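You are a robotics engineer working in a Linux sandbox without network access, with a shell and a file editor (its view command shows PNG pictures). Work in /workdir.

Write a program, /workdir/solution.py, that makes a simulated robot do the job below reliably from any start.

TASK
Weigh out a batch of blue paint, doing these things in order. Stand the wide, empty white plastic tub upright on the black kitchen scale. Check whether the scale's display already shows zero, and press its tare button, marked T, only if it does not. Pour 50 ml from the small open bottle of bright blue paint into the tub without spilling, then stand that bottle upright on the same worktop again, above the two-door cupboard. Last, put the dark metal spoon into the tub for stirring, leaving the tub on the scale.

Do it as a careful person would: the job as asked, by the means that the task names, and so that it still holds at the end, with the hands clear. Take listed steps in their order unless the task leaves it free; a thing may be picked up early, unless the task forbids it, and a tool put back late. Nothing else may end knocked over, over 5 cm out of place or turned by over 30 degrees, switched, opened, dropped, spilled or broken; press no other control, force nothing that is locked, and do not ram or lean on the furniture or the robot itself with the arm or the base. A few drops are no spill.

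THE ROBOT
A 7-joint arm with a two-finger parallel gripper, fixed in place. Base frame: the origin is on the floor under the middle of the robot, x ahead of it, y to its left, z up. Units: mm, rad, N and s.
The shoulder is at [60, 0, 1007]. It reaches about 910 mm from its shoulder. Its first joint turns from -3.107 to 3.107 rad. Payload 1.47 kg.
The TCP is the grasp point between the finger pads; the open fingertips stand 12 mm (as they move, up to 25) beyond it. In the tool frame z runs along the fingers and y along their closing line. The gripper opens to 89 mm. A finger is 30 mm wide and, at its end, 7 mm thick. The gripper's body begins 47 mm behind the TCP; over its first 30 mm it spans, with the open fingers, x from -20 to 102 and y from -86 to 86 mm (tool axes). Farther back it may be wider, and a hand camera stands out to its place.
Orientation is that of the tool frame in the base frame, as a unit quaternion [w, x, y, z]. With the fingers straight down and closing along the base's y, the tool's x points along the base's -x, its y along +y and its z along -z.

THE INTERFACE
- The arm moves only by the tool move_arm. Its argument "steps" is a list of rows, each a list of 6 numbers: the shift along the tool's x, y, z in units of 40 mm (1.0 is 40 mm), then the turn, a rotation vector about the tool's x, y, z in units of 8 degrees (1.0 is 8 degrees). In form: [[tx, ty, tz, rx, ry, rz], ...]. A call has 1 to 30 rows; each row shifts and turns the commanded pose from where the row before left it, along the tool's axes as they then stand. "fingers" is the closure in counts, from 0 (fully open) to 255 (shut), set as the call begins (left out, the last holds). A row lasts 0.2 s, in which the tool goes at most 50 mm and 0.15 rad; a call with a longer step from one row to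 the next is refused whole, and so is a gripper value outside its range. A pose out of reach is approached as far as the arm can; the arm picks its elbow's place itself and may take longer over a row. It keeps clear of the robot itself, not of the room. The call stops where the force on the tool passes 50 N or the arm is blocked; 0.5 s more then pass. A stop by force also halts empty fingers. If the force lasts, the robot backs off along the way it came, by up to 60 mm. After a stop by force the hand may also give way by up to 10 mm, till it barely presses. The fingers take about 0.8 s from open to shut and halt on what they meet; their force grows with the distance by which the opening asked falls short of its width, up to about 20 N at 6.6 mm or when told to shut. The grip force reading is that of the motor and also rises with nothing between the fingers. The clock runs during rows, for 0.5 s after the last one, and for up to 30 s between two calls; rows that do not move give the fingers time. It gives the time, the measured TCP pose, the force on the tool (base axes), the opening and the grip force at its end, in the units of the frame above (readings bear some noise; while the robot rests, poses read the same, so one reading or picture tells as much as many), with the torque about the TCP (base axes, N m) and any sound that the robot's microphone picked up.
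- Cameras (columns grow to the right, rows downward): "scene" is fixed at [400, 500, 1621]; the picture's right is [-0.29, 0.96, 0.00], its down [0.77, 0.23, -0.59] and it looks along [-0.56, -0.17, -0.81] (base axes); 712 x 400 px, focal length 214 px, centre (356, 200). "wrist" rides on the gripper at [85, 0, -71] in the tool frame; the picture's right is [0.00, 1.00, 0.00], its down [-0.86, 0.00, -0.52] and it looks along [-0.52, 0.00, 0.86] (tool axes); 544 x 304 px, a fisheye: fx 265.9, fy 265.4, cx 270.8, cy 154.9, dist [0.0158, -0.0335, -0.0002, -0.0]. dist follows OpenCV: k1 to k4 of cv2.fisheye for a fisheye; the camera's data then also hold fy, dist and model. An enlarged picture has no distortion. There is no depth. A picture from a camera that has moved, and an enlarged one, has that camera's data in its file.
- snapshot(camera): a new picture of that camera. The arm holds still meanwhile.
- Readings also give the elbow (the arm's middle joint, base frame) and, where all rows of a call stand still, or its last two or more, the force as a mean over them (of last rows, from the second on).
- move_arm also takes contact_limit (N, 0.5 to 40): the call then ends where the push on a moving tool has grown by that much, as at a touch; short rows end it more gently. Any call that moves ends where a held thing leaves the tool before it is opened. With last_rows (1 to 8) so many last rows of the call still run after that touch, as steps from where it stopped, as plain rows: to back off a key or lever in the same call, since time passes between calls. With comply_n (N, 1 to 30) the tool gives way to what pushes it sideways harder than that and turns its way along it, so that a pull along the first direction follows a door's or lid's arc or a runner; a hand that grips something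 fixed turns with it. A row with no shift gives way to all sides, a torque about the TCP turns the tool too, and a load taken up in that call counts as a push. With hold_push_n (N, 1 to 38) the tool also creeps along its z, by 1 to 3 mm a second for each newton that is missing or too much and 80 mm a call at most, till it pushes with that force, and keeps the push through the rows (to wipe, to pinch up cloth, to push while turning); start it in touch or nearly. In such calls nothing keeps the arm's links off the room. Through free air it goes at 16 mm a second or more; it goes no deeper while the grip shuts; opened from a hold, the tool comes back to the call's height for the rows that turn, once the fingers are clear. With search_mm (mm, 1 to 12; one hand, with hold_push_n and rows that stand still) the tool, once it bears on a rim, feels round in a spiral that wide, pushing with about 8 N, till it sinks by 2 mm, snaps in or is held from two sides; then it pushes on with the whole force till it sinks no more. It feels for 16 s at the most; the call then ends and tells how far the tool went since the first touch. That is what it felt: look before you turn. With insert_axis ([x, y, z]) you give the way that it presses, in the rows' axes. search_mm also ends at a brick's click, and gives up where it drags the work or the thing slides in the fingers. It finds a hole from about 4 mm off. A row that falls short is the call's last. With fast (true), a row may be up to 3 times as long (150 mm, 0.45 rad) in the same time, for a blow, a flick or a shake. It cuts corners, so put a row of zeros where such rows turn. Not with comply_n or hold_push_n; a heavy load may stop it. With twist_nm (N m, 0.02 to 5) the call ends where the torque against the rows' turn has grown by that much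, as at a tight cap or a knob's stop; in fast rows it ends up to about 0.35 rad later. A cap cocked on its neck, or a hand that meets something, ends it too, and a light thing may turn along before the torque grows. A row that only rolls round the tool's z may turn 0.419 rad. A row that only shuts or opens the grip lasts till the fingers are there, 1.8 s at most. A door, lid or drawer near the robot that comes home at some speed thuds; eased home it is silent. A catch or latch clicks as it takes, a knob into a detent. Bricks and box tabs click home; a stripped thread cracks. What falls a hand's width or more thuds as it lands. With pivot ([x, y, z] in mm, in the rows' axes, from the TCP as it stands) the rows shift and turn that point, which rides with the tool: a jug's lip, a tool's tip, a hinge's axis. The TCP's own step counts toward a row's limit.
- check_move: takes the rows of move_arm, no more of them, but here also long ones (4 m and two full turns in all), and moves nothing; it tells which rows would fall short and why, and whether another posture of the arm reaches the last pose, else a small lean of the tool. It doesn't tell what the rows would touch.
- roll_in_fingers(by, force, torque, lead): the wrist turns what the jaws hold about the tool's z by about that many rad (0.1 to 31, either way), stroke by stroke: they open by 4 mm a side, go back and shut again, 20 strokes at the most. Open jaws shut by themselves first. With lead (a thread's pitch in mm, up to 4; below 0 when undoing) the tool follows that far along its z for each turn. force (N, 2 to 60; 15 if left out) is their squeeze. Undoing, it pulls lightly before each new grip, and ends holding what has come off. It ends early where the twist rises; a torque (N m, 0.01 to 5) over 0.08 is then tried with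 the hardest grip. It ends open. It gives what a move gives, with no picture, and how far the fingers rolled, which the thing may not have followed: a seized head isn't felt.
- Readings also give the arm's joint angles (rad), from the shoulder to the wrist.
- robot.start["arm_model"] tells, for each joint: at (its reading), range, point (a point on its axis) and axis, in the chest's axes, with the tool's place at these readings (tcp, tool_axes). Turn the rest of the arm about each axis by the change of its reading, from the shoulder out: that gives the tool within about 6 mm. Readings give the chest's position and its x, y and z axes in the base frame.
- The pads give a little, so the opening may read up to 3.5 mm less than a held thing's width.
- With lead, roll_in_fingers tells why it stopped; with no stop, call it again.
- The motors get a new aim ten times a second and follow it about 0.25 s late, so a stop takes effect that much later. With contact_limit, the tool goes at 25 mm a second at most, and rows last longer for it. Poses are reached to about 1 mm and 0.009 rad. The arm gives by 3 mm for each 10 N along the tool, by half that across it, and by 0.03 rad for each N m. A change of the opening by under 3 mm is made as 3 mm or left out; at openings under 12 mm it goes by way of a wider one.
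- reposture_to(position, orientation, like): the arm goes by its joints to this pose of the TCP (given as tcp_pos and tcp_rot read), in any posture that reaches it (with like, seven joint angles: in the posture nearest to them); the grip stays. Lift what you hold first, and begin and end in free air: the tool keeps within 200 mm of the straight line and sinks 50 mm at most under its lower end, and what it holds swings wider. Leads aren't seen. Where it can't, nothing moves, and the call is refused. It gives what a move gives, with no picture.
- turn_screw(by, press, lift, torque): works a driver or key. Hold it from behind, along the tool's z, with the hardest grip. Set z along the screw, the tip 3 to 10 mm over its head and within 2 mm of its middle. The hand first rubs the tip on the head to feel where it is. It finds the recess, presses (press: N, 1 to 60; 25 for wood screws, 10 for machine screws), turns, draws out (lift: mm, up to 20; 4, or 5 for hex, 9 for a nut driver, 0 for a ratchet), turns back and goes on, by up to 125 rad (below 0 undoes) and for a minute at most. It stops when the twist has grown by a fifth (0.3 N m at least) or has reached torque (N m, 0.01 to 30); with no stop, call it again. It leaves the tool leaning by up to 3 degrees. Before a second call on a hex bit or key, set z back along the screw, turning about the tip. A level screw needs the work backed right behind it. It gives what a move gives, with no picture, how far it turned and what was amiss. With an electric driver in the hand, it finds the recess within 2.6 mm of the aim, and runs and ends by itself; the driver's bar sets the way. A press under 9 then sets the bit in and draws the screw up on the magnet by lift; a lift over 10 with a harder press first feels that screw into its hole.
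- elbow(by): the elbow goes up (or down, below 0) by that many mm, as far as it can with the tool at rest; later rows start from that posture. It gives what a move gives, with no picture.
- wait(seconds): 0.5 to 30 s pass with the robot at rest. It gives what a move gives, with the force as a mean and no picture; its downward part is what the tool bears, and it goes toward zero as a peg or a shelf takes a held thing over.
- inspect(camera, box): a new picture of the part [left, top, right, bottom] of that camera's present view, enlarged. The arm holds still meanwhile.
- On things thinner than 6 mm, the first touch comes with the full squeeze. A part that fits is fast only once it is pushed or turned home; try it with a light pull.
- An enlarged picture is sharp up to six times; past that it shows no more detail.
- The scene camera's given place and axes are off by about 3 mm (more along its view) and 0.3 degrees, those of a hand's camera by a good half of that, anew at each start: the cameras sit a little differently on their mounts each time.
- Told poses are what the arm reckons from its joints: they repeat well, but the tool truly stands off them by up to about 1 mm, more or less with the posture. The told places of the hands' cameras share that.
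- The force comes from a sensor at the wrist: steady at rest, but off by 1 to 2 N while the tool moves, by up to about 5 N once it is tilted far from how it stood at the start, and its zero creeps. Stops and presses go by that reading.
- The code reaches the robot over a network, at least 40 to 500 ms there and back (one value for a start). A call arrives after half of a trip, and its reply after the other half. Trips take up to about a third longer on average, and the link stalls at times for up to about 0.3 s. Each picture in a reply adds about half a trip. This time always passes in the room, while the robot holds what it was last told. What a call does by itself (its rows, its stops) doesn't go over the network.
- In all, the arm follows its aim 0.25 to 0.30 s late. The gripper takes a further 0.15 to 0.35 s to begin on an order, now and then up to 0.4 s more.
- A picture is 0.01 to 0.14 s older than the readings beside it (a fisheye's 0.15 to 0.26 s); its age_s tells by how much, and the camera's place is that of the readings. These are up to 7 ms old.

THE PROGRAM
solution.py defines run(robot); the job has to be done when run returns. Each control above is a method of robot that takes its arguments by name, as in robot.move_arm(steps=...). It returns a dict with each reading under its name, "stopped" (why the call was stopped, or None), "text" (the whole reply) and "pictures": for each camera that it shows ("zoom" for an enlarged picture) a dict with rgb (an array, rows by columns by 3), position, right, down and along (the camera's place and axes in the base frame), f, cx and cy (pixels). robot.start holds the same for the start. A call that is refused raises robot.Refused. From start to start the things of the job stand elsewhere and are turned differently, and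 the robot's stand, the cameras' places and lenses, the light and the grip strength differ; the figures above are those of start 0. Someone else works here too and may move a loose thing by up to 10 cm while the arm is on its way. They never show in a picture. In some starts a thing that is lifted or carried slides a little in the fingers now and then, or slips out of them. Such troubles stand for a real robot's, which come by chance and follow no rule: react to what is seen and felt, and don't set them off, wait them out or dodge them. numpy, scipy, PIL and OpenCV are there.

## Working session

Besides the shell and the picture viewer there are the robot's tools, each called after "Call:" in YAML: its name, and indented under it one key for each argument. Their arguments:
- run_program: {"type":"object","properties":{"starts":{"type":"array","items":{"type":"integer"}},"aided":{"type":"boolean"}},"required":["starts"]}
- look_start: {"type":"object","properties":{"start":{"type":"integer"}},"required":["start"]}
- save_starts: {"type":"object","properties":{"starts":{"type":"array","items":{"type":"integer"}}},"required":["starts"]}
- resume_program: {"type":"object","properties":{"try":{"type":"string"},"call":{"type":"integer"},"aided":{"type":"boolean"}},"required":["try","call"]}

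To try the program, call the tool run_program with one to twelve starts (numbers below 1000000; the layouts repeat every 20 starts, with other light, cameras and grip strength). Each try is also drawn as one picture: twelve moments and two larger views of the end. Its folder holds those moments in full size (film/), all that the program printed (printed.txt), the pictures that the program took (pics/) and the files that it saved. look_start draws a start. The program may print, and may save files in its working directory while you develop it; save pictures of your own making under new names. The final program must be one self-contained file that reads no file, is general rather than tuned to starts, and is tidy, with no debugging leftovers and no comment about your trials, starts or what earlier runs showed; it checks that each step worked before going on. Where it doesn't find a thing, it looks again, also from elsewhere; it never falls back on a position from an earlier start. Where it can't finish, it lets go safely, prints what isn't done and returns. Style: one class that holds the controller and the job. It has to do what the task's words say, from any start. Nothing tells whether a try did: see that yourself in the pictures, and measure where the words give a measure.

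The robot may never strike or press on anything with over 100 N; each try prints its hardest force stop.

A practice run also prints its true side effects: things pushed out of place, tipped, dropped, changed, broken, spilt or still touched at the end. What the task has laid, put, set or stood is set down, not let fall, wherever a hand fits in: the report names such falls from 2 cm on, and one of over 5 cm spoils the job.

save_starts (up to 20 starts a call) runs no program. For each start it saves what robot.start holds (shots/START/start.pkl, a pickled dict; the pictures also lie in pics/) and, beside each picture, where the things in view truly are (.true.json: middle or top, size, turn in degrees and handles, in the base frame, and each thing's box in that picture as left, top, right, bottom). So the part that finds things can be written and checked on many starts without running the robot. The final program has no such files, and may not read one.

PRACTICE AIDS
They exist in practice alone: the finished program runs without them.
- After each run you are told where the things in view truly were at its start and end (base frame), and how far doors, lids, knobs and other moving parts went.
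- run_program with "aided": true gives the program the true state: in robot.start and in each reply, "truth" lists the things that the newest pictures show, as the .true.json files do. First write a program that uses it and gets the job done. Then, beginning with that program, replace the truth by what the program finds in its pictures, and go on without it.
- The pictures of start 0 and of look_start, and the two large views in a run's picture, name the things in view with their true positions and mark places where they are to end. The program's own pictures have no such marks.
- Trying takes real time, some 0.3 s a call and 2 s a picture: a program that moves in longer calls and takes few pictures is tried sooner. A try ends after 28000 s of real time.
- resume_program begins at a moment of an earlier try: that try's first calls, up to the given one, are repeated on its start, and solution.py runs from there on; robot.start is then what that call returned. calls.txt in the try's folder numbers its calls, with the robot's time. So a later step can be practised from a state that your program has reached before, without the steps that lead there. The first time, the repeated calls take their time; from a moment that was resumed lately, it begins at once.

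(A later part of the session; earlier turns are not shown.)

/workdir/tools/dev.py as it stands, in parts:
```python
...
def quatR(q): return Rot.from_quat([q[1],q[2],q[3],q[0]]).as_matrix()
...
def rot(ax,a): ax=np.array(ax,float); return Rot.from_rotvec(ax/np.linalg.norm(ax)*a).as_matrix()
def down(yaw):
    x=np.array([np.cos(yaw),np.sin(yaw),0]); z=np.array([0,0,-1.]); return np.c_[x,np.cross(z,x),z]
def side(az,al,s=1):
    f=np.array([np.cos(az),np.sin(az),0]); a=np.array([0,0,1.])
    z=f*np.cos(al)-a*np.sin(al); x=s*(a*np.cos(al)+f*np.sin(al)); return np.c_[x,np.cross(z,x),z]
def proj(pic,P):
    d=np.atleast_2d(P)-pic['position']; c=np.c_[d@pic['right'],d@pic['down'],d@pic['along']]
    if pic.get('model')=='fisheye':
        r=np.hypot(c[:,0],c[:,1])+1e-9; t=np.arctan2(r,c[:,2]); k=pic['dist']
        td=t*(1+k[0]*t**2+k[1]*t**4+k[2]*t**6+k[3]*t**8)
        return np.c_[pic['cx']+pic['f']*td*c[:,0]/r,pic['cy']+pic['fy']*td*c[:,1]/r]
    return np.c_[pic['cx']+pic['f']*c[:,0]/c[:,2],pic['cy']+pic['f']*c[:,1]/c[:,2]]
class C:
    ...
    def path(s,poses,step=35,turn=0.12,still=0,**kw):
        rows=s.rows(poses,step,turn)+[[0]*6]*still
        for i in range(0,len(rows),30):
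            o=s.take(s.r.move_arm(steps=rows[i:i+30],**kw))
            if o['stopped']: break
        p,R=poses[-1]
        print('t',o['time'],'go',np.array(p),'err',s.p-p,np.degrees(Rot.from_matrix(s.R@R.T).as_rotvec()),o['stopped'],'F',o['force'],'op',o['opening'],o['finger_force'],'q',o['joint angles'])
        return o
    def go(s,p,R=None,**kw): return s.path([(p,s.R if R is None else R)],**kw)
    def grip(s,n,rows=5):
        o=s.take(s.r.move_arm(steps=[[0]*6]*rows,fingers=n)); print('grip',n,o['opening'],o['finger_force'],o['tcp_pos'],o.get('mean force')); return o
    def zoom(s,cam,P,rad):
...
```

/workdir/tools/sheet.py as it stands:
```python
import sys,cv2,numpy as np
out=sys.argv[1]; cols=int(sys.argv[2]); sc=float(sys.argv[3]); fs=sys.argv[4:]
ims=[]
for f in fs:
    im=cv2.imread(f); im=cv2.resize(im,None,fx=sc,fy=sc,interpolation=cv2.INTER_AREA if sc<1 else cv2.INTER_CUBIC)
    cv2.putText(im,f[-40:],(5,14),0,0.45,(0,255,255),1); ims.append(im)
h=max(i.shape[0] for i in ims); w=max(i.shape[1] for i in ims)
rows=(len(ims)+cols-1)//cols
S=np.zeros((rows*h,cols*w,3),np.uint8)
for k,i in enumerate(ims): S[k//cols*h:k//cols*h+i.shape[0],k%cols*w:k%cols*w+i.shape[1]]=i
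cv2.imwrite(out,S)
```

View /workdir/view/a.png

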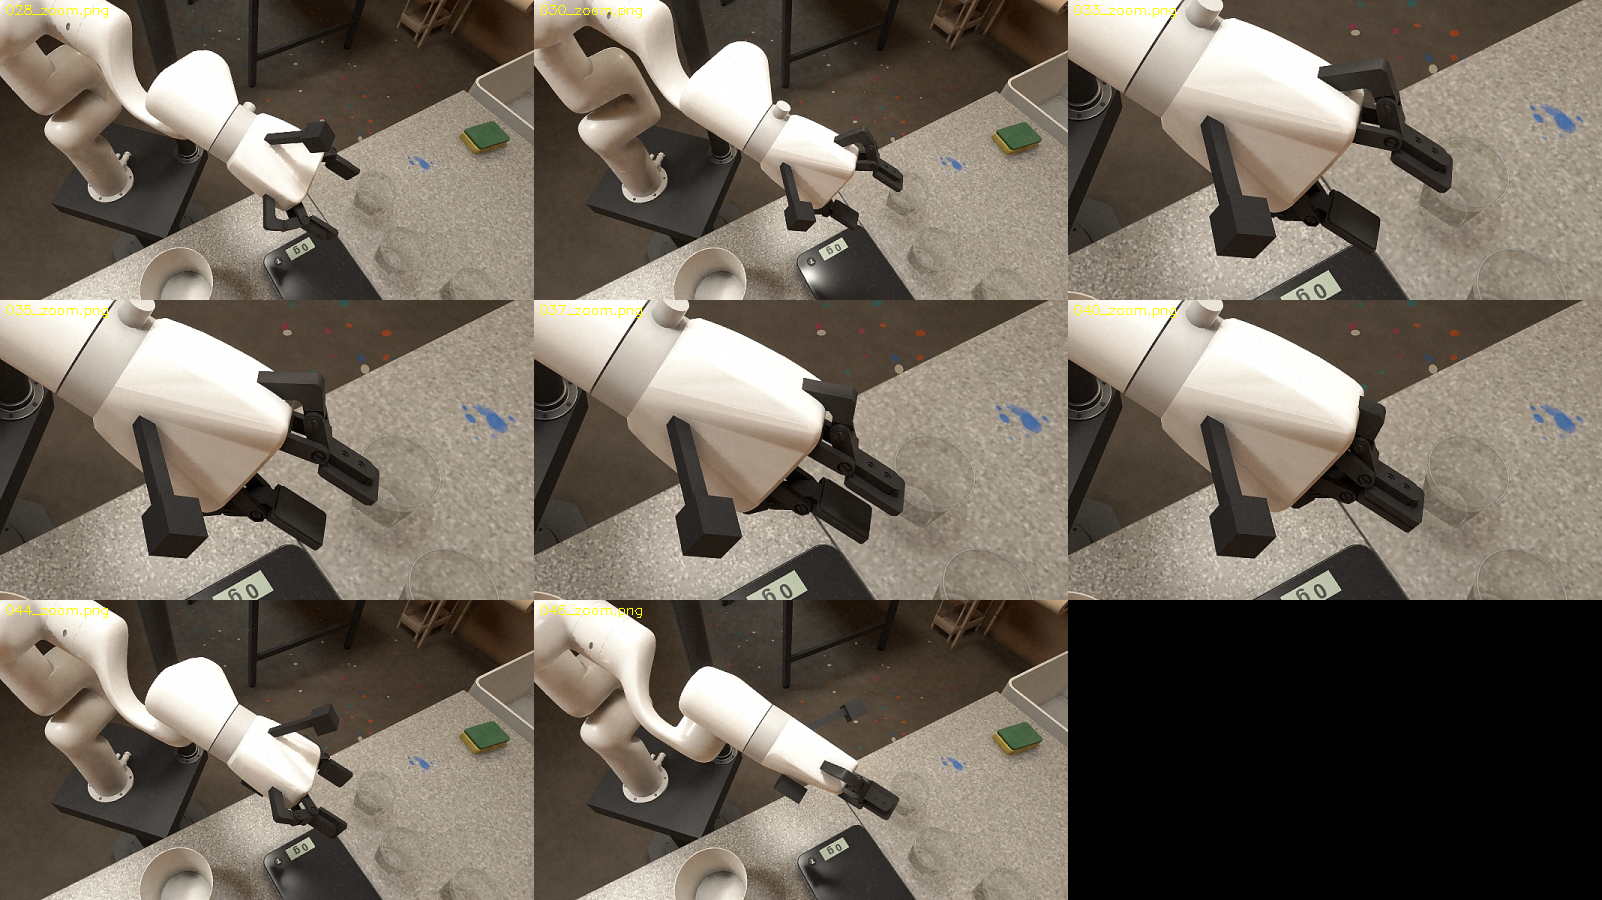

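```bash
cd /workdir; cat > tools/t1.py <<'E'
import sys,json; sys.path.insert(0,'tools')
from dev import *
def load(f):
    d=json.load(open(f+'.json')); d={k:(np.array(v) if isinstance(v,list) else v) for k,v in d.items()}; d['bgr']=cv2.imread(f+'.png'); return d
out=[]
for f,p,q,ax in (('046',[170.3,559.9,1200.9],[-0.076,0.243,0.781,0.571],0),('028',[170.3,559.5,1199.5],[-0.37,0.625,0.527,0.442],1)):
    pic=load('runs/004_start0/pics/%s_zoom'%f); R=quatR(q); p=np.array(p); S=3
    im=cv2.resize(pic['bgr'],None,fx=S,fy=S,interpolation=cv2.INTER_CUBIC)
    print('view dir in tool',R.T@(p-pic['position'])/np.linalg.norm(p-pic['position']))
    def P(a,z):
        v=np.zeros(3); v[ax]=a; v[2]=z; return tuple((proj(pic,p+R@v)[0]*S).astype(int))
    for a in range(-100,101,25): cv2.line(im,P(a,25),P(a,-300),(0,255,0) if a else (0,0,255),1)
    for z in range(-300,26,25): cv2.line(im,P(-100,z),P(100,z),(0,255,0) if z%100 else (0,0,255),1)
    out.append(im[350:1150,450:1550])
cv2.imwrite('view/a.png',cv2.resize(np.hstack(out),None,fx=.75,fy=.75,interpolation=cv2.INTER_AREA))
E
python3 tools/t1.py
```

```text
view dir in tool [ 0.11 -0.94  0.33]
view dir in tool [-0.81 -0.49  0.33]
```

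View /workdir/view/a.png

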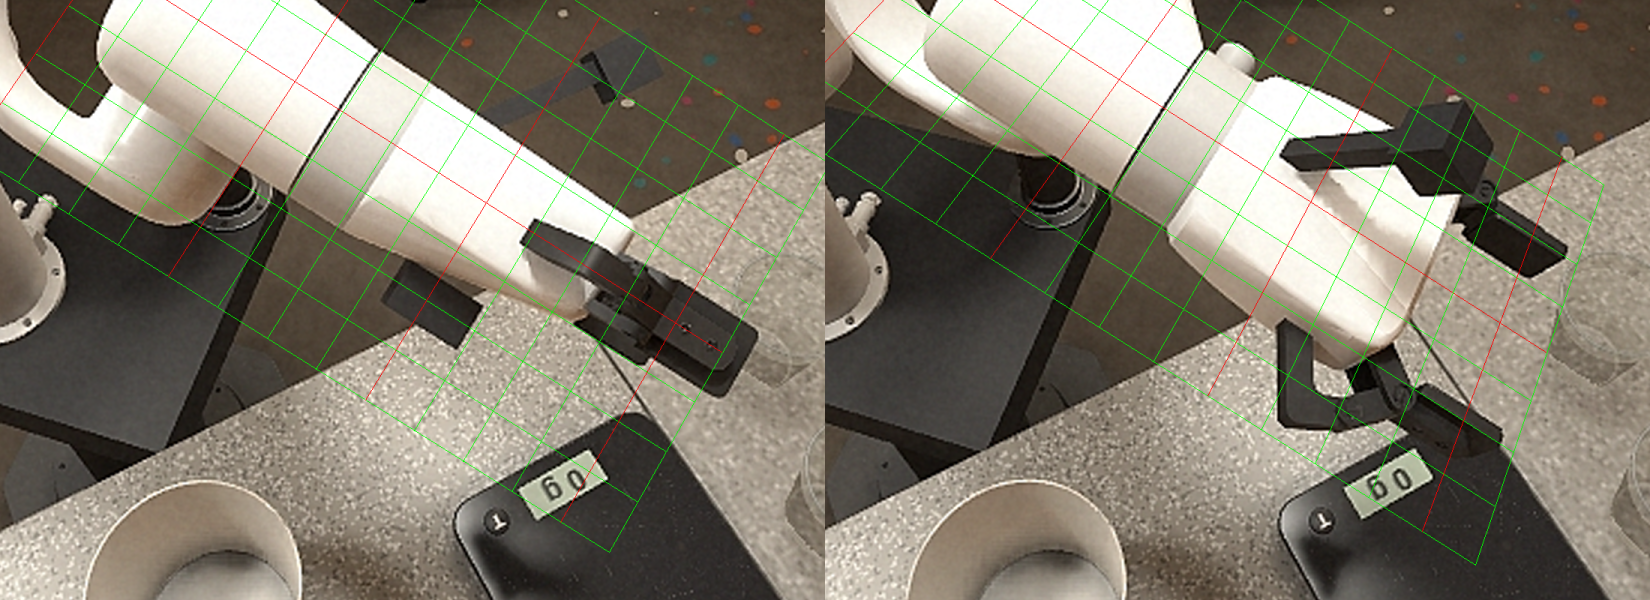

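```bash
cd /workdir; cat >> tools/dev.py <<'E'
def truth(o): return {t['name']:t for t in o.get('truth',[])}
def tolog():
    sys.stdout=open('log.txt','w',buffering=1)
D=np.radians
def U(a): return np.array([np.cos(a),np.sin(a),0.])
Z=np.array([0,0,1.])
E
cat > solution.py <<'E'
import sys; sys.path.insert(0,'/workdir/tools')
from dev import *
def run(robot):
    tolog()
    c=C(robot)
    tub=np.array([296,346,870.]); pan=np.array([213,619,888.]); btn=np.array([178,506,891.]); bot=np.array([366,462,870.])
    disp=pan+U(D(225))*100
    R=down(D(150)); e=-U(D(60))
    R=rot(np.cross(Z,e),D(6))@R
    g=e*59+Z*108
    c.go(tub+g+Z*100,R,fingers=130); robot.snapshot(camera='wrist')
    c.go(tub+g,step=15,still=3); print(c.o.get('mean force'))
    c.grip(255,6); robot.snapshot(camera='wrist')
    c.go(tub+g+Z*40,step=15,still=4); print(c.o.get('mean force'),c.o['torque']); robot.snapshot(camera='wrist'); print(truth(c.o).get('rinse tub'))
    c.go(pan+g+Z*20,step=25,still=4); print(truth(robot.snapshot(camera='wrist')).get('rinse tub'))
    c.go(pan+g-Z*10,step=3,contact_limit=3); print(c.o['text'])
    c.grip(130); c.go(c.p+Z*80)
    print(truth(robot.snapshot(camera='wrist')).get('rinse tub'))
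    c.zoom('wrist',disp,50)
    R=down(D(170)); e=(btn-pan); e[2]=0; e/=np.linalg.norm(e); R=rot(np.cross(Z,e),D(20))@R
    c.go(btn-R[:,2]*150,R,fingers=255)
    c.go(btn-R[:,2]*45); robot.snapshot(camera='wrist'); c.zoom('wrist',disp,50)
    c.go(btn-R[:,2]*25+Z*12)
    c.go(btn-R[:,2]*25-Z*6,step=2,contact_limit=6); print(c.o['text']); robot.snapshot(camera='wrist')
    c.go(c.p+Z*15); c.zoom('wrist',disp,50)
    c.go(c.p-R[:,2]*130); c.zoom('wrist',disp,50)
    R=side(D(105),D(45),-1); G=bot+Z*72
    c.go(G-R[:,2]*80+Z*100,R,fingers=0)
    c.go(G-R[:,2]*80,R);robot.snapshot(camera='wrist')
    c.go(G,R,step=15,still=3);robot.snapshot(camera='wrist'); print(c.o.get('mean force'))
    c.grip(255,6)
    c.go(G+Z*50,R,step=10,still=4); print(c.o.get('mean force'),c.o['torque']); print(truth(robot.snapshot(camera='wrist')).get('cyan paint bottle'))
    print('CALLS END')
E
```

```text
(no output)
```

Call:
run_program:
  starts: [0]
  aided: true

```text
start 0: the program ran to its end; ended at 46 s after 33 calls; force stops 0; side effects: none; picture: runs/005_start0/film.png
truly, at the start (base frame, mm): rinse tub middle [296.0, 346.0, 930.0], turned -66.0 degrees; kitchen scale pan top [213.0, 619.0, 888.0], turned -45.0 degrees; kitchen scale tare button middle [178.0, 506.0, 889.0], slid to -0.0 (shut 0.0, open 2.0); cyan paint bottle middle [366.0, 462.0, 930.0], turned -11.0 degrees; paint cupboard worktop top [480.0, 380.0, 870.0], turned -45.0 degrees; old spoon middle [548.0, 85.0, 873.0], turned -106.0 degrees
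truly, at the end (base frame, mm): rinse tub middle [212.0, 619.0, 948.0], turned -66.0 degrees; kitchen scale pan top [213.0, 619.0, 888.0], turned -45.0 degrees; kitchen scale tare button middle [178.0, 506.0, 889.0], slid to -0.0 (shut 0.0, open 2.0); cyan paint bottle middle [366.0, 462.0, 930.0], turned -11.0 degrees; paint cupboard worktop top [480.0, 380.0, 870.0], turned -45.0 degrees; old spoon middle [548.0, 85.0, 873.0], turned -106.0 degrees; white nozzle tip middle [497.0, 521.0, 1077.0], turned -45.0 degrees; white nozzle cap middle [497.0, 521.0, 1053.0], turned -45.0 degrees; white squeeze bottle middle [497.0, 521.0, 955.0], turned -45.0 degrees; white bottle cap middle [624.0, 479.0, 1015.0], turned -45.0 degrees; white paint bottle middle [624.0, 479.0, 945.0], turned -45.0 degrees; kitchen scale middle [200.0, 606.0, 879.0], turned -45.0 degrees
truly, parts that move: kitchen scale tare button slides from 0 (shut) to 2 (open) mm: -0 at the start, -0 to 1.4 on the way, -0 at the end
```

```bash
cd /workdir; grep -v -E '^(chest|elbow|joint|tcp_rot|finger_f)' runs/005_start0/log.txt | cut -c1-230; cd runs/005_start0/pics; python3 ../../../tools/sheet.py ../../../view/a.png 5 0.6 $(ls *.png | grep -v ^000)
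```

```text
t 2.6 go [ 266.5  294.9 1078. ] err [-0.1 -0.1 -0.5] [-0.01  0.2  -0.29] None F [0.0, 0.4, -0.1] op 43.6 0.1 q [1.351, -0.517, -0.304, 2.208, -0.155, 1.33, -1.504]
t 5.7 go [266.5 294.9 978. ] err [-0.1  0.5  1.3] [ 0.08 -0.15  0.11] None F [0.3, 0.6, 0.0] op 43.6 0.0 q [1.351, -0.494, -0.351, 2.47, -0.187, 1.042, -1.496]
[0.42, 0.6, -0.16]
grip 255 6.5 19.8 [266.4, 295.4, 979.2] [0.27, 0.62, -0.12]
t 10.8 go [ 266.5  294.9 1018. ] err [ 0.4  0.1 -0.8] [0. 0. 0.] None F [0.3, 0.4, -0.6] op 6.5 19.4 q [1.347, -0.515, -0.328, 2.375, -0.175, 1.159, -1.501]
[0.26, 0.35, -0.39] [-0.09, 0.06, 0.0]
{'name': 'rinse tub', 'centre': [297.0, 347.0, 969.0], 'size': [126.0, 123.0, 120.0], 'yaw': -66.0, 'tilt': 1, 'foot_top_z': [908.0, 1031.0]}
t 15.0 go [ 183.5  567.9 1016. ] err [-0.2 -0.   0.3] [ 0.08 -0.14 -0.  ] None F [0.4, 0.0, -0.5] op 6.5 19.2 q [1.522, 0.281, -0.18, 1.574, 0.019, 1.192, -1.269]
{'name': 'rinse tub', 'centre': [213.0, 620.0, 968.0], 'size': [126.0, 123.0, 120.0], 'yaw': -66.0, 'tilt': 1, 'foot_top_z': [907.0, 1030.0]}
t 17.8 go [183.5 567.9 986. ] err [-0.7 -0.  11.1] [0. 0. 0.] stopped in row 9: the force on the tool changed by as much as was asked; the commanded pose now lies on the row's line, as far along as the tool got F [0.4, 0.3, 0.5] o
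time: 17.8
tcp_pos: [182.8, 567.9, 997.1]
force: [0.4, 0.3, 0.5]
torque: [-0.02, 0.05, 0.01]
opening: 6.5
stopped in row 9: the force on the tool changed by as much as was asked; the commanded pose now lies on the row's line, as far along as the tool got
grip 130 43.9 0.1 [182.8, 567.8, 997.1] [0.44, 0.21, -0.05]
t 21.6 go [ 182.8  567.8 1077.1] err [-0.1 -0.1 -0.1] [0.03 0.11 0.01] None F [0.8, 0.4, 0.0] op 43.9 0.0 q [1.494, 0.284, -0.152, 1.395, 0.012, 1.367, -1.265]
{'name': 'rinse tub', 'centre': [212.0, 619.0, 948.0], 'size': [126.0, 123.0, 120.0], 'yaw': -66.0, 'tilt': 0, 'foot_top_z': [888.0, 1008.0]}
t 24.2 go [ 162.82  456.99 1031.95] err [ 0.18  0.01 -0.65] [ 0.14 -0.04 -0.02] None F [0.6, 0.5, 0.3] op 0.0 14.7 q [1.492, -0.288, -0.12, 2.267, -0.096, 0.813, -1.543]
t 25.5 go [173.45 491.3  933.29] err [ 0.45 -0.8   1.01] [-0.11  0.01 -0.  ] None F [0.4, 0.4, 0.0] op 0.0 15.0 q [1.473, -0.054, -0.124, 2.327, -0.07, 0.522, -1.564]
t 27.0 go [175.47 497.83 926.49] err [-0.17  0.77  0.01] [ 0.11 -0.01  0.  ] None F [0.2, 0.5, 0.3] op 0.0 14.5 q [1.471, -0.017, -0.122, 2.311, -0.063, 0.497, -1.567]
t 29.9 go [175.47 497.83 908.49] err [0.33 0.07 4.81] [-0.   -0.02  0.11] stopped in row 10: the force on the tool changed by as much as was asked; the commanded pose now lies on the row's line, as far along as the tool got F [0.3
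time: 29.9
tcp_pos: [175.8, 497.9, 913.3]
force: [0.3, 0.4, 2.1]
torque: [-0.04, 0.06, 0.0]
opening: 0.0
heard: click
stopped in row 10: the force on the tool changed by as much as was asked; the commanded pose now lies on the row's line, as far along as the tool got
t 31.2 go [175.8 497.9 928.3] err [-0.1 -0.2 -0.9] [-0.11  0.01 -0.  ] None F [0.4, 0.5, 0.0] op 0.0 14.4 q [1.463, -0.021, -0.113, 2.313, -0.063, 0.501, -1.571]
t 33.1 go [ 162.54  455.23 1049.56] err [-0.34 -0.03  0.04] [ 0.11 -0.01  0.  ] None F [0.9, 0.5, -0.2] op 0.0 14.9 q [1.443, -0.305, -0.073, 2.232, -0.075, 0.866, -1.559]
t 38.6 go [ 380.64  407.36 1098.57] err [-24.94  -2.66  13.13] [-1.55  2.21 -8.91] stopped in row 17: the arm was blocked (forearm on something outside); the commanded pose is now the measured one F [0.7, 0.5, -0.3] op 88.3 0.0 q 
t 39.7 go [380.64 407.36 998.57] err [-23.94  -3.86 112.43] [-1.71  1.83 -8.89] stopped in row 2: the arm was blocked (forearm on something outside); the commanded pose is now the measured one F [0.5, 0.9, 0.2] op 88.3 0.0 q [3.00
t 41.7 go [366. 462. 942.] err [ -3.4 -62.4 169.5] [-1.72  1.06 -9.82] stopped in row 2: the arm was blocked (forearm on something outside); the commanded pose is now the measured one F [0.6, 0.7, 0.2] op 88.3 0.1 q [2.965, -1.908
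None
grip 255 0.0 16.5 [362.6, 399.6, 1111.5] [0.62, 0.72, 0.2]
t 46.0 go [366. 462. 992.] err [ -3.2 -63.2 119.7] [-1.7   0.91 -9.88] stopped in row 2: the arm was blocked (forearm on something outside); the commanded pose is now the measured one F [0.6, 0.6, 0.2] op 0.0 16.3 q [3.0, -1.934, 
None [-0.1, 0.05, 0.08]
{'name': 'cyan paint bottle', 'centre': [366.0, 462.0, 930.0], 'size': [49.0, 49.0, 120.0], 'yaw': -11.0, 'tilt': 0, 'foot_top_z': [870.0, 990.0]}
CALLS END
```

View /workdir/view/a.png

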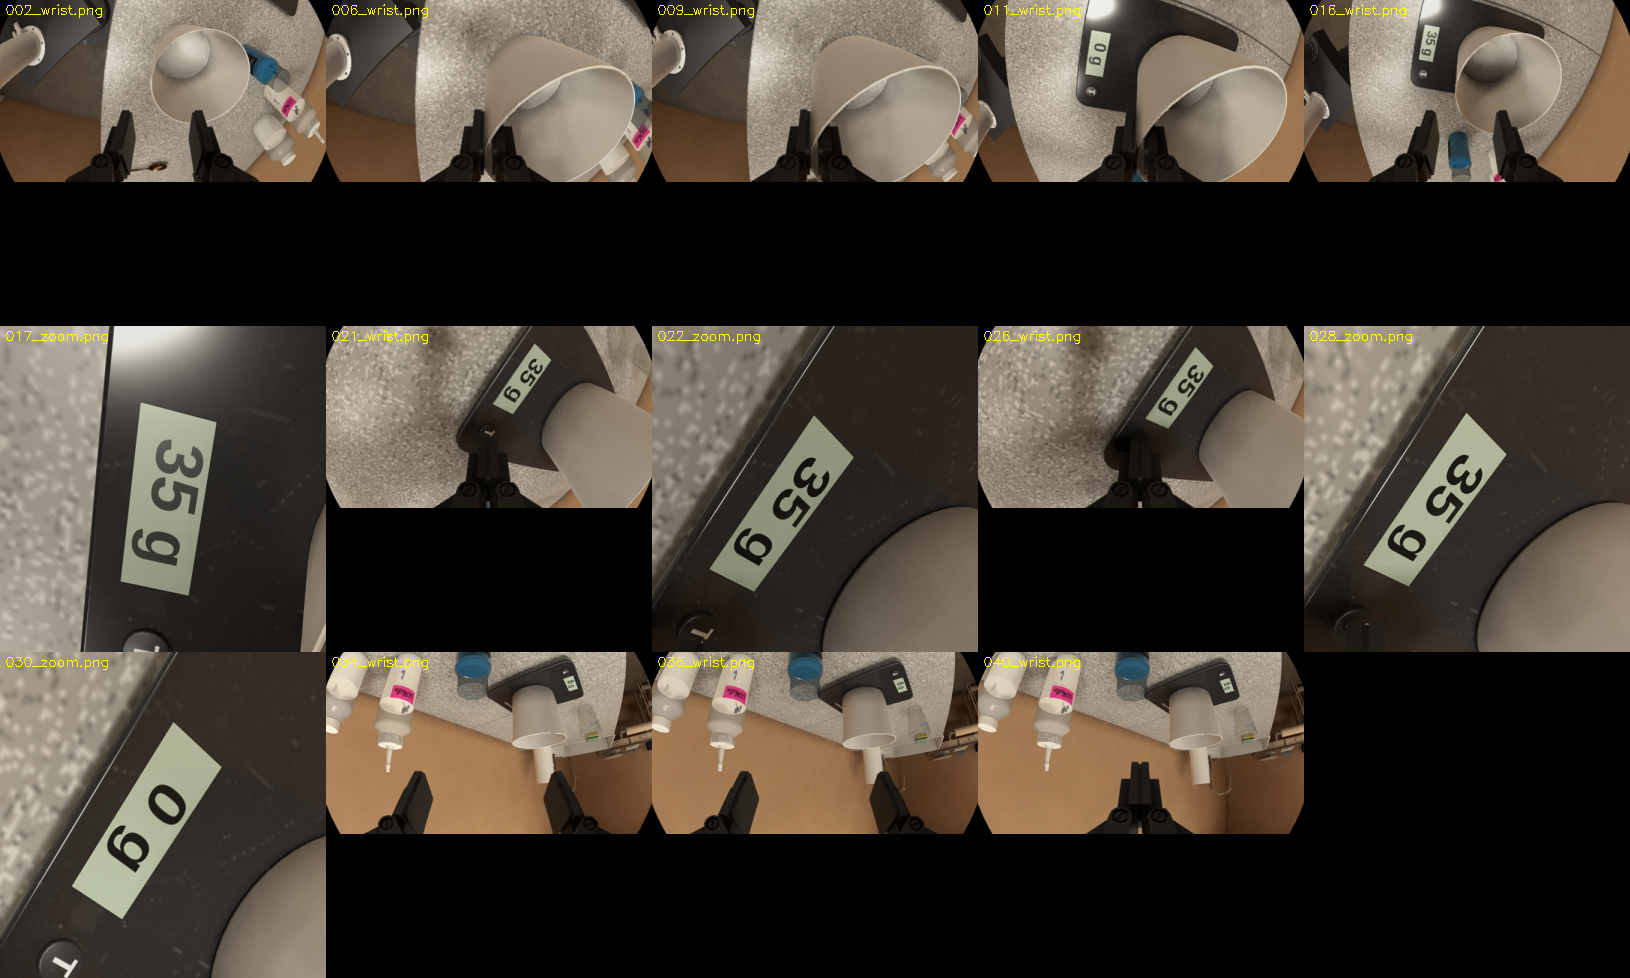

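```bash
cd /workdir; grep -E "^t (33|38)" runs/005_start0/log.txt | grep -o "q \[.*"; cat > tools/kin.py <<'E'
import numpy as np
from scipy.spatial.transform import Rotation as Rot
class Kin:
    def __init__(s,start):
        m=start['arm_model']; A=np.array(start['chest axes']).T; c=np.array(start['chest position'])
        s.at=np.array(m['at']); s.lim=np.array(m['range'])
        s.pt=np.array(m['point'])@A.T+c; s.ax=np.array(m['axis'])@A.T; s.ax/=np.linalg.norm(s.ax,axis=1)[:,None]
        s.tcp=A@m['tcp']+c; s.R0=Rot.from_matrix(A@np.array(m['tool_axes']).T).as_matrix()
        s.K=np.array([np.cross(np.eye(3),a) for a in s.ax]); s.K2=s.K@s.K
    def fk(s,q):
        q=np.atleast_2d(q); n=len(q); R=np.broadcast_to(np.eye(3),(n,3,3)); t=np.zeros((n,3)); P=np.empty((n,7,3)); A=np.empty((n,7,3))
        for j in range(7):
            P[:,j]=R@s.pt[j]+t; A[:,j]=R@s.ax[j]
            d=(q[:,j]-s.at[j])[:,None,None]
            R=R@(np.eye(3)+np.sin(d)*s.K[j]+(1-np.cos(d))*s.K2[j]); t=P[:,j]-R@s.pt[j]
        return R@s.tcp+t,R@s.R0,P,A
    def jac(s,q):
        p,R,P,A=s.fk(q)
        return p,R,np.concatenate([np.cross(A,p[:,None]-P)/300,A],2).transpose(0,2,1)
    def solve(s,q,p,R,it=6,w=np.ones(7),lam=1e-3):
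        q=np.atleast_2d(q).copy()
        for _ in range(it):
            pc,Rc,J=s.jac(q); e=np.c_[(p-pc)/300,Rot.from_matrix(R@Rc.transpose(0,2,1)).as_rotvec()]
            Jw=J*w
            q+=(Jw.transpose(0,2,1)@np.linalg.solve(Jw@J.transpose(0,2,1)+lam*np.eye(6),e[...,None]))[...,0]
        return q,np.linalg.norm(e,axis=1)
E
cat > solution.py <<'E'
import sys; sys.path.insert(0,'/workdir/tools')
from dev import *
from kin import Kin
def run(robot):
    tolog()
    c=C(robot); k=Kin(robot.start); rng=np.random.default_rng(0); data=[]
    c.go([250,300,1200],down(D(80)))
    for i in range(70):
        q0=np.array(c.o['joint angles'])
        for _ in range(500):
            az=rng.uniform(0,1.4); r=rng.uniform(300,650); p=np.array([60,0,0])+U(az)*r+Z*rng.uniform(1130,1200)
            R=side(az+rng.uniform(-1.3,1.3),rng.uniform(.4,2.0),1)@rot([0,0,1],rng.uniform(-1.5,1.5))
            rv=Rot.from_matrix(R@c.R.T).as_rotvec()
            if np.linalg.norm(rv)>1.4 or np.linalg.norm(p-c.p)>300: continue
            q=q0[None]; ok=True
            for t in np.linspace(0,1,12)[1:]:
                q,e=k.solve(q,c.p+(p-c.p)*t,Rot.from_rotvec(rv*t).as_matrix()@c.R)
                if e[0]>.002 or (q[0]<k.lim[:,0]+.3).any() or (q[0]>k.lim[:,1]-.3).any() or q[0,3]<.7 or k.fk(q)[2][0,3,2]<1150: ok=False;break
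            if ok: break
        else: print('none'); break
        p0,R0=c.p,c.R
        for t in (1/3,2/3,1):
            a=(c.p,c.R,np.array(c.o['joint angles']))
            c.go(p0+(p-p0)*t,Rot.from_rotvec(rv*t).as_matrix()@R0,step=rng.choice([15,35]))
            data.append((a,(c.p,c.R,np.array(c.o['joint angles'])),c.o['elbow']))
        print('pred',q[0])
        pickle.dump(data,open('data.pkl','wb'))
        if c.o['stopped']: break
E
```

```text
q [1.443, -0.305, -0.073, 2.232, -0.075, 0.866, -1.559]
q [2.972, -1.904, -0.641, 2.049, -1.501, 1.772, -3.058]
```

Call:
run_program:
  starts: [0]
  aided: true

```text
start 0: the program ran to its end; ended at 335 s after 211 calls; force stops 0; side effects: none; picture: runs/006_start0/film.png
truly, at the start (base frame, mm): rinse tub middle [296.0, 346.0, 930.0], turned -66.0 degrees; kitchen scale pan top [213.0, 619.0, 888.0], turned -45.0 degrees; kitchen scale tare button middle [178.0, 506.0, 889.0], slid to -0.0 (shut 0.0, open 2.0); cyan paint bottle middle [366.0, 462.0, 930.0], turned -11.0 degrees; paint cupboard worktop top [480.0, 380.0, 870.0], turned -45.0 degrees; old spoon middle [548.0, 85.0, 873.0], turned -106.0 degrees
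truly, at the end (base frame, mm): rinse tub middle [296.0, 346.0, 930.0], turned -66.0 degrees; kitchen scale pan top [213.0, 619.0, 888.0], turned -45.0 degrees; cyan paint bottle middle [366.0, 462.0, 930.0], turned -11.0 degrees; paint cupboard worktop top [480.0, 380.0, 870.0], turned -45.0 degrees; old spoon middle [548.0, 85.0, 873.0], turned -106.0 degrees; white nozzle tip middle [497.0, 521.0, 1077.0], turned -45.0 degrees; white nozzle cap middle [497.0, 521.0, 1053.0], turned -45.0 degrees; white bottle cap middle [624.0, 479.0, 1015.0], turned -45.0 degrees; white squeeze bottle middle [497.0, 521.0, 955.0], turned -45.0 degrees; white paint bottle middle [624.0, 479.0, 945.0], turned -45.0 degrees; kitchen scale middle [200.0, 606.0, 879.0], turned -45.0 degrees
truly, parts that move: kitchen scale tare button slides from 0 (shut) to 2 (open) mm: -0 at the start, -0 to -0 on the way, -0 at the end
```

```bash
cd /workdir; cat > tools/t2.py <<'E'
import sys; sys.path.insert(0,'tools')
from dev import *
from kin import Kin
st=pickle.load(open('shots/0/start.pkl','rb')); k=Kin(st)
data=pickle.load(open('runs/006_start0/data.pkl','rb'))
Q0=np.array([d[0][2] for d in data]);Q1=np.array([d[1][2] for d in data])
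P0=np.array([d[0][0] for d in data]);P1=np.array([d[1][0] for d in data]);R0=np.array([d[0][1] for d in data]);R1=np.array([d[1][1] for d in data])
p,R,P,A=k.fk(Q1); print('fk err',np.abs(p-P1).max(0),np.degrees(Rot.from_matrix(R@R1.transpose(0,2,1)).magnitude()).max())
rv=Rot.from_matrix(R1@R0.transpose(0,2,1)).as_rotvec()
q=Q0
for t in np.linspace(0,1,9)[1:]: q,e=k.solve(q,P0+(P1-P0)*t,Rot.from_rotvec(rv*t).as_matrix()@R0)
d=Q1-q; m=np.linalg.norm(d,axis=1)
print(np.percentile(m,[10,50,75,90,97,100]))
for i in list(np.argsort(-m)[:8])+list(range(0,len(m),14)): print(i,Q1[i],d[i],data[i][2][2])
print('elbow z',np.percentile([d[2][2] for d in data],[0,5,25,50]))
E
python3 tools/t2.py
```

```text
fk err [1.69 0.93 1.19] 0.23220301508130858
[0.   0.01 0.02 0.05 0.09 0.78]
143 [ 0.31 -0.82  0.8   2.51 -0.23  0.33  1.15] [ 0.18  0.17 -0.17  0.01 -0.58 -0.01  0.43] 1233.0
194 [ 0.07 -0.85  0.62  2.44  0.7   0.75  1.11] [ 0.16  0.09 -0.08  0.02 -0.17 -0.11  0.12] 1233.1
164 [-0.13 -0.3   1.52  1.64 -0.21  1.39  1.15] [ 0.03  0.12  0.06 -0.   -0.14  0.01  0.1 ] 1287.0
40 [ 1.73 -0.14 -0.84  1.66 -0.25  1.37  1.02] [ 0.08 -0.01 -0.07 -0.   -0.02  0.01  0.01] 1302.0
93 [ 0.94 -0.22 -0.23  1.82  0.23  1.19  0.5 ] [ 0.08 -0.   -0.06  0.   -0.02 -0.01  0.01] 1304.0
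183 [ 0.03 -0.64  0.75  2.02  0.2   1.24  0.55] [ 0.06  0.03 -0.03  0.   -0.05 -0.01  0.04] 1265.0
26 [ 0.87 -0.61  0.7   2.15 -0.53  1.36  2.65] [ 0.06  0.03 -0.03 -0.   -0.04  0.02  0.03] 1270.0
56 [ 1.15  0.36 -0.8   1.22  0.56  1.42 -0.3 ] [ 0.04  0.01 -0.07 -0.    0.03  0.01 -0.01] 1268.0
0 [ 1.12 -0.31 -0.05  1.69  0.01  1.83  0.07] [-0.01  0.    0.01  0.    0.   -0.   -0.  ] 1302.0
14 [ 1.09 -0.29  0.19  1.82  0.07  1.27  0.81] [-0. -0.  0.  0.  0. -0. -0.] 1303.0
28 [ 1.22 -0.93  0.01  2.46 -0.37  1.08  1.94] [ 0.01  0.   -0.01 -0.   -0.01  0.    0.  ] 1224.0
42 [ 1.8  -0.03 -0.69  1.57 -0.1   1.32  0.88] [-0.03  0.    0.03  0.    0.   -0.    0.  ] 1301.1
56 [ 1.15  0.36 -0.8   1.22  0.56  1.42 -0.3 ] [ 0.04  0.01 -0.07 -0.    0.03  0.01 -0.01] 1268.0
70 [ 1.3  -0.51 -0.31  2.02 -0.42  1.59  0.63] [-0.02  0.    0.01  0.    0.01 -0.   -0.01] 1286.9
84 [ 0.79 -0.47 -0.3   2.02  0.14  1.21 -1.42] [-0.  0.  0.  0.  0. -0. -0.] 1291.2
98 [ 0.66 -0.62  0.32  2.09 -0.21  1.57  1.7 ] [ 0.02  0.   -0.01  0.   -0.01  0.    0.01] 1275.0
112 [ 0.47  0.21  0.97  1.38 -0.65  1.46  2.16] [ 0.01 -0.   -0.02  0.    0.   -0.   -0.  ] 1287.9
126 [ 0.85 -0.48  0.06  2.1   0.1   1.2   0.37] [-0.01 -0.    0.01 -0.    0.    0.   -0.  ] 1291.2
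140 [ 1.27 -0.87 -0.1   2.67  0.08  0.29 -0.64] [ 0.  0. -0. -0.  0.  0. -0.] 1235.9
154 [ 0.35 -0.39  0.76  1.73  0.28  1.62  0.94] [ 0.  0. -0.  0. -0.  0.  0.] 1293.0
168 [-0.28 -0.08  0.89  1.6   0.28  1.53  0.74] [ 0.01  0.   -0.01 -0.   -0.    0.    0.  ] 1302.1
182 [ 0.06 -0.71  0.69  2.24  0.25  0.79  0.23] [ 0.02  0.01 -0.01  0.   -0.02 -0.    0.01] 1255.0
196 [ 0.46 -0.91  0.28  2.46  0.67  1.01  0.44] [ 0.  0. -0. -0. -0.  0.  0.] 1227.2
elbow z [1175.9  1222.45 1265.53 1290.  ]
```

```bash
cd /workdir; sed -n 20,30p runs/005_start0/calls.txt; cat > solution.py <<'E'
import sys; sys.path.insert(0,'/workdir/tools')
from dev import *
from kin import Kin
def run(robot):
    tolog()
    c=C(robot); print(c.p, robot.start.keys())
    pan=np.array([212,619,888.]); bot=np.array([366,462,870.]); disp=np.array([213,619,888.])+U(D(225))*100
    al=D(45); R=side(D(105),al,-1); G=bot+Z*72
    c.path([([250,420,1130],down(D(100))),([300,400,1130],down(D(10))),(G-R[:,2]*80+Z*100,R)],fingers=0)
    c.go(G-R[:,2]*80,R);robot.snapshot(camera='wrist')
    c.go(G,R,step=15,still=3);robot.snapshot(camera='wrist'); print(c.o.get('mean force'))
    c.grip(255,6)
    c.go(G+Z*50,R,step=10,still=4); print(c.o.get('mean force'),c.o['torque']); print(truth(robot.snapshot(camera='wrist')).get('cyan paint bottle'))
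    az=D(125); f=U(az)
    def pose(th,h=20):
        Rt=rot(np.cross(Z,f),D(th)); lip=pan+Z*(120+h)-f*25
        return lip-Rt@(Z*48+f*19),Rt@side(az,al,-1)
    c.go(G+Z*100,R,step=15)
    c.go(pose(0,90)[0]-f*20,pose(0)[1],step=15)
    c.path([pose(t,90-70*t/45) for t in range(5,46,5)],step=10,turn=.05)
    robot.snapshot(camera='wrist');robot.snapshot(camera='scene')
    for th in range(48,80,3):
        c.go(*pose(th),turn=.02,still=8); print(th,c.o.get('mean force'),c.o.get('heard'),truth(c.o).get('cyan paint bottle'))
        robot.snapshot(camera='wrist'); c.zoom('wrist',disp,50)
    c.path([pose(t,20) for t in range(75,44,-5)],step=10,turn=.08)
    c.path([pose(t,90-70*t/45) for t in range(40,-1,-5)],step=10,turn=.05)
    robot.snapshot(camera='wrist')
    c.go(G+Z*100,R,step=15);c.go(G+Z*10,R,step=15); c.go(G-Z*5,step=3,contact_limit=4); c.grip(0); c.go(G-R[:,2]*80)
    robot.snapshot(camera='wrist');robot.snapshot(camera='scene')
E
```

```text
20 29.9 s move_arm
21 30.1 s snapshot
22 31.2 s move_arm
23 31.4 s inspect
24 33.1 s move_arm
25 33.2 s inspect
26 38.6 s move_arm
27 39.7 s move_arm
28 39.9 s snapshot
29 41.7 s move_arm
30 41.9 s snapshot
```

Call:
resume_program:
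  try: "runs/005_start0"
  call: 24
  aided: true

```text
start 0: the program ran to its end; ended at 118 s after 57 calls; force stops 0; side effects: spilled 25 ml or g; something was spilt; picture: runs/007_start0/film.png
truly, at the start (base frame, mm): rinse tub middle [296.0, 346.0, 930.0], turned -66.0 degrees; kitchen scale pan top [213.0, 619.0, 888.0], turned -45.0 degrees; kitchen scale tare button middle [178.0, 506.0, 889.0], slid to -0.0 (shut 0.0, open 2.0); cyan paint bottle middle [366.0, 462.0, 930.0], turned -11.0 degrees; paint cupboard worktop top [480.0, 380.0, 870.0], turned -45.0 degrees; old spoon middle [548.0, 85.0, 873.0], turned -106.0 degrees
truly, at the end (base frame, mm): rinse tub middle [185.0, 651.0, 948.0], turned -65.0 degrees; kitchen scale pan top [213.0, 619.0, 888.0], turned -45.0 degrees; kitchen scale tare button middle [178.0, 506.0, 889.0], slid to -0.0 (shut 0.0, open 2.0); cyan paint bottle middle [366.0, 462.0, 930.0], turned -11.0 degrees; paint cupboard worktop top [480.0, 380.0, 870.0], turned -45.0 degrees; old spoon middle [548.0, 85.0, 873.0], turned -106.0 degrees; white nozzle cap middle [497.0, 521.0, 1053.0], turned -45.0 degrees; white squeeze bottle middle [497.0, 521.0, 955.0], turned -45.0 degrees; white bottle cap middle [624.0, 479.0, 1015.0], turned -45.0 degrees; white paint bottle middle [624.0, 479.0, 945.0], turned -45.0 degrees; kitchen scale middle [200.0, 606.0, 879.0], turned -45.0 degrees; mixing cup middle [106.0, 728.0, 917.0], turned 45.0 degrees
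truly, parts that move: kitchen scale tare button slides from 0 (shut) to 2 (open) mm: -0 at the start, -0 to 1.4 on the way, -0 at the end; left paint cupboard door turns from 0 (shut) to 108 (open) degrees: 0 at the start, 0 to 0 on the way, 0 at the end
```

```bash
cd /workdir; grep -v -E '^(chest|elbow|joint|tcp_rot|finger_f)' runs/007_start0/log.txt | cut -c1-190 | sed 's/.name.: .cyan paint bottle., //' | head -40; cd runs/007_start0/pics; ls | grep png | tr '\n' ' '; python3 ../../../tools/sheet.py ../../../view/a.png 4 0.75 $(ls *wrist.png | tail -n +2 | tail -17| head -16)
```

```text
[ 162.2  455.1 1049.6] dict_keys(['stopped', 'text', 'time', 'tcp_pos', 'tcp_rot', 'force', 'torque', 'opening', 'finger_force', 'joint angles', 'elbow', "joints allow a turn about the tool'
t 42.3 go [ 380.64  407.36 1098.57] err [0.26 1.14 0.53] [-0.28 -0.06  0.13] None F [0.1, 1.2, 0.6] op 88.3 0.1 q [1.019, -0.131, -0.351, 2.012, 0.784, 1.052, 1.637]
t 43.7 go [380.64 407.36 998.57] err [0.36 0.34 0.03] [0.1  0.19 0.28] None F [0.9, 0.5, -0.3] op 88.3 0.1 q [1.011, -0.042, -0.34, 2.178, 0.955, 0.904, 1.391]
t 46.5 go [366. 462. 942.] err [ 0.2 -0.4 -0.6] [-0.14  0.03 -0.03] None F [0.5, 0.5, 0.1] op 88.3 0.1 q [1.058, 0.126, -0.264, 2.147, 1.131, 0.771, 1.299]
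[0.63, 0.73, 0.15]
grip 255 48.0 20.5 [366.2, 461.6, 941.6] [0.49, 0.52, 0.18]
t 52.2 go [366. 462. 992.] err [-0.1  0.2  0.4] [-0.14  0.03 -0.03] None F [0.5, 0.7, -1.6] op 48.0 19.7 q [1.051, 0.045, -0.264, 2.108, 1.007, 0.822, 1.445]
[0.47, 0.7, -1.64] [-0.08, 0.06, 0.08]
{'centre': [366.0, 462.0, 981.0], 'size': [49.0, 49.0, 120.0], 'yaw': -11.0, 'tilt': 0, 'foot_top_z': [921.0, 1040.0]}
t 54.0 go [ 366.  462. 1042.] err [-0.3 -0.3 -0.7] [-0.07 -0.3  -0.07] None F [0.6, 0.7, -1.4] op 48.0 19.8 q [1.04, -0.014, -0.258, 2.051, 0.908, 0.881, 1.566]
t 56.9 go [ 248.71  566.57 1050.  ] err [0.39 0.53 1.  ] [ 0.08  0.22 -0.18] None F [1.0, 0.9, -1.4] op 48.0 19.7 q [1.136, 0.157, -0.112, 1.815, 0.899, 1.007, 1.552]
t 61.3 go [ 253.51  559.71 1007.49] err [ 0.29 -0.31  0.61] [ 0.3  -0.16 -0.03] None F [0.4, 0.1, -1.6] op 48.0 20.0 q [1.428, 0.414, -0.25, 1.393, 0.103, 1.342, 2.135]
t 64.8 go [ 254.09  558.89 1010.  ] err [-0.09  0.41 -0.2 ] [-0.23  0.28  0.07] None F [-0.1, 0.5, -1.8] op 48.0 19.7 q [1.436, 0.457, -0.253, 1.318, 0.072, 1.415, 2.152]
48 [-0.03, 0.44, -1.81] None {'centre': [259.0, 552.0, 1002.0], 'size': [49.0, 49.0, 120.0], 'yaw': 17.0, 'tilt': 48, 'foot_top_z': [938.0, 1067.0]}
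t 68.2 go [ 254.59  558.17 1012.56] err [ 0.21 -0.57 -0.56] [ 0.24 -0.07  0.13] None F [0.0, 0.4, -1.7] op 48.0 19.7 q [1.454, 0.478, -0.26, 1.278, 0.031, 1.456, 2.171]
51 [-0.01, 0.34, -1.73] None {'centre': [260.0, 550.0, 1005.0], 'size': [49.0, 49.0, 120.0], 'yaw': 18.0, 'tilt': 51, 'foot_top_z': [941.0, 1068.0]}
t 71.7 go [ 255.02  557.56 1015.16] err [-0.42  0.64 -0.16] [-0.21 -0.2   0.02] None F [0.2, 0.4, -1.8] op 48.0 19.5 q [1.466, 0.524, -0.265, 1.197, -0.002, 1.527, 2.187]
54 [0.18, 0.25, -1.8] None {'centre': [260.0, 550.0, 1009.0], 'size': [49.0, 49.0, 120.0], 'yaw': 19.0, 'tilt': 54, 'foot_top_z': [947.0, 1070.0]}
t 75.2 go [ 255.36  557.07 1017.79] err [ 0.44 -0.57  0.11] [0.27 0.22 0.07] None F [0.0, 0.3, -1.7] op 48.0 19.7 q [1.473, 0.553, -0.271, 1.145, -0.024, 1.58, 2.192]
57 [0.13, 0.33, -1.73] None {'centre': [261.0, 549.0, 1012.0], 'size': [49.0, 49.0, 120.0], 'yaw': 20.0, 'tilt': 57, 'foot_top_z': [951.0, 1072.0]}
t 78.7 go [ 255.63  556.69 1020.45] err [-0.63  0.41  0.05] [-0.09 -0.25 -0.02] None F [0.1, 0.5, -1.7] op 48.0 19.5 q [1.485, 0.606, -0.278, 1.059, -0.058, 1.653, 2.203]
60 [0.11, 0.36, -1.66] None {'centre': [261.0, 549.0, 1015.0], 'size': [49.0, 49.0, 120.0], 'yaw': 21.0, 'tilt': 60, 'foot_top_z': [957.0, 1073.0]}
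t 82.2 go [ 255.82  556.42 1023.14] err [-0.22  0.08 -0.34] [-0.04  0.12 -0.02] None F [0.1, 0.3, -1.9] op 48.0 19.3 q [1.491, 0.653, -0.283, 0.979, -0.08, 1.719, 2.203]
63 [0.14, 0.25, -1.93] None {'centre': [262.0, 548.0, 1018.0], 'size': [49.0, 49.0, 120.0], 'yaw': 23.0, 'tilt': 63, 'foot_top_z': [961.0, 1074.0]}
t 85.7 go [ 255.92  556.27 1025.83] err [-0.02  0.33  0.17] [-0.05  0.11 -0.03] None F [0.1, 0.4, -1.9] op 48.0 19.5 q [1.494, 0.714, -0.291, 0.874, -0.105, 1.796, 2.199]
66 [0.04, 0.4, -1.86] None {'centre': [262.0, 548.0, 1022.0], 'size': [49.0, 49.0, 120.0], 'yaw': 24.0, 'tilt': 66, 'foot_top_z': [967.0, 1076.0]}
t 89.1 go [ 255.95  556.24 1028.54] err [ 0.45 -0.44  0.16] [-0.09 -0.14  0.1 ] None F [0.1, -0.1, -1.7] op 48.0 19.9 q [1.499, 0.777, -0.3, 0.77, -0.129, 1.873, 2.19]
69 [0.09, -0.08, -1.68] None {'centre': [262.0, 547.0, 1025.0], 'size': [49.0, 49.0, 120.0], 'yaw': 25.0, 'tilt': 69, 'foot_top_z': [973.0, 1077.0]}
t 92.6 go [ 255.89  556.32 1031.24] err [-0.39 -0.12 -0.14] [ 0.05  0.09 -0.14] None F [0.5, -0.2, -1.8] op 48.0 20.3 q [1.489, 0.878, -0.311, 0.595, -0.145, 1.981, 2.175]
72 [0.37, -0.14, -1.81] None {'centre': [262.0, 547.0, 1028.0], 'size': [49.0, 49.0, 120.0], 'yaw': 26.0, 'tilt': 72, 'foot_top_z': [978.0, 1078.0]}
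t 94.5 go [ 255.75  556.51 1033.93] err [-0.35 -1.91 -1.93] [0.89 0.56 0.03] None F [0.1, -0.2, -1.6] op 48.0 19.4 q [1.482, 0.974, -0.353, 0.429, -0.131, 2.07, 2.149]
75 None None {'centre': [262.0, 545.0, 1029.0], 'size': [49.0, 49.0, 120.0], 'yaw': 27.0, 'tilt': 74, 'foot_top_z': [981.0, 1077.0]}
t 98.2 go [ 255.54  556.83 1036.61] err [-0.74 -5.03 -4.91] [2.02 1.37 0.18] None F [0.4, 0.2, -1.6] op 48.0 19.5 q [1.506, 0.969, -0.401, 0.457, -0.119, 2.068, 2.135]
78 [0.37, 0.23, -1.69] None {'centre': [261.0, 542.0, 1029.0], 'size': [49.0, 49.0, 120.0], 'yaw': 28.0, 'tilt': 75, 'foot_top_z': [982.0, 1076.0]}
t 99.8 go [ 253.51  559.71 1007.49] err [ 1.39 -7.61 25.11] [-24.75 -17.17   0.37] None F [0.2, -0.8, -1.4] op 48.0 19.4 q [1.492, 0.988, -0.389, 0.41, -0.117, 2.089, 2.129]
t 106.4 go [ 237.24  582.96 1050.  ] err [ 0.86  0.34 -1.6 ] [-0.16 -0.24 -0.17] None F [0.4, 0.9, -1.7] op 48.0 20.0 q [1.302, 0.19, -0.255, 1.785, 0.922, 0.995, 1.566]
t 109.9 go [ 366.  462. 1042.] err [-0.4 -0.4 -0.3] [0.04 0.02 0.05] None F [0.8, 0.4, -1.5] op 48.0 19.6 q [1.145, -0.016, -0.365, 2.051, 0.909, 0.885, 1.566]
t 111.8 go [366. 462. 952.] err [-0.4  0.1  0.1] [ 0.15 -0.01 -0.05] None F [1.0, 0.4, -0.8] op 48.0 19.9 q [1.124, 0.108, -0.333, 2.142, 1.119, 0.784, 1.318]
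t 113.9 go [366. 462. 937.] err [0.1 0.4 4.5] [0.04 0.05 0.09] stopped in row 6: the force on the tool changed by as much as was asked; the commanded pose now lies on the row's line, as far 
grip 0 88.8 0.1 [366.1, 462.4, 941.5] [0.63, 0.09, 0.47]
035_wrist.png 038_wrist.png 042_wrist.png 047_wrist.png 048_scene.png 050_wrist.png 051_zoom.png 054_wrist.png 055_zoom.png 057_wrist.png 058_zoom.png 061_wrist.png 062_zoom.png 064_wrist.png 065_zoom.png 068_wrist.png 069_zoom.png 071_wrist.png 072_zoom.png 075_wrist.png 076_zoom.png 078_wrist.png 079_zoom.png 082_wrist.png 083_zoom.png 085_wrist.png 086_zoom.png 091_wrist.png 098_wrist.png 099_scene.png 
```

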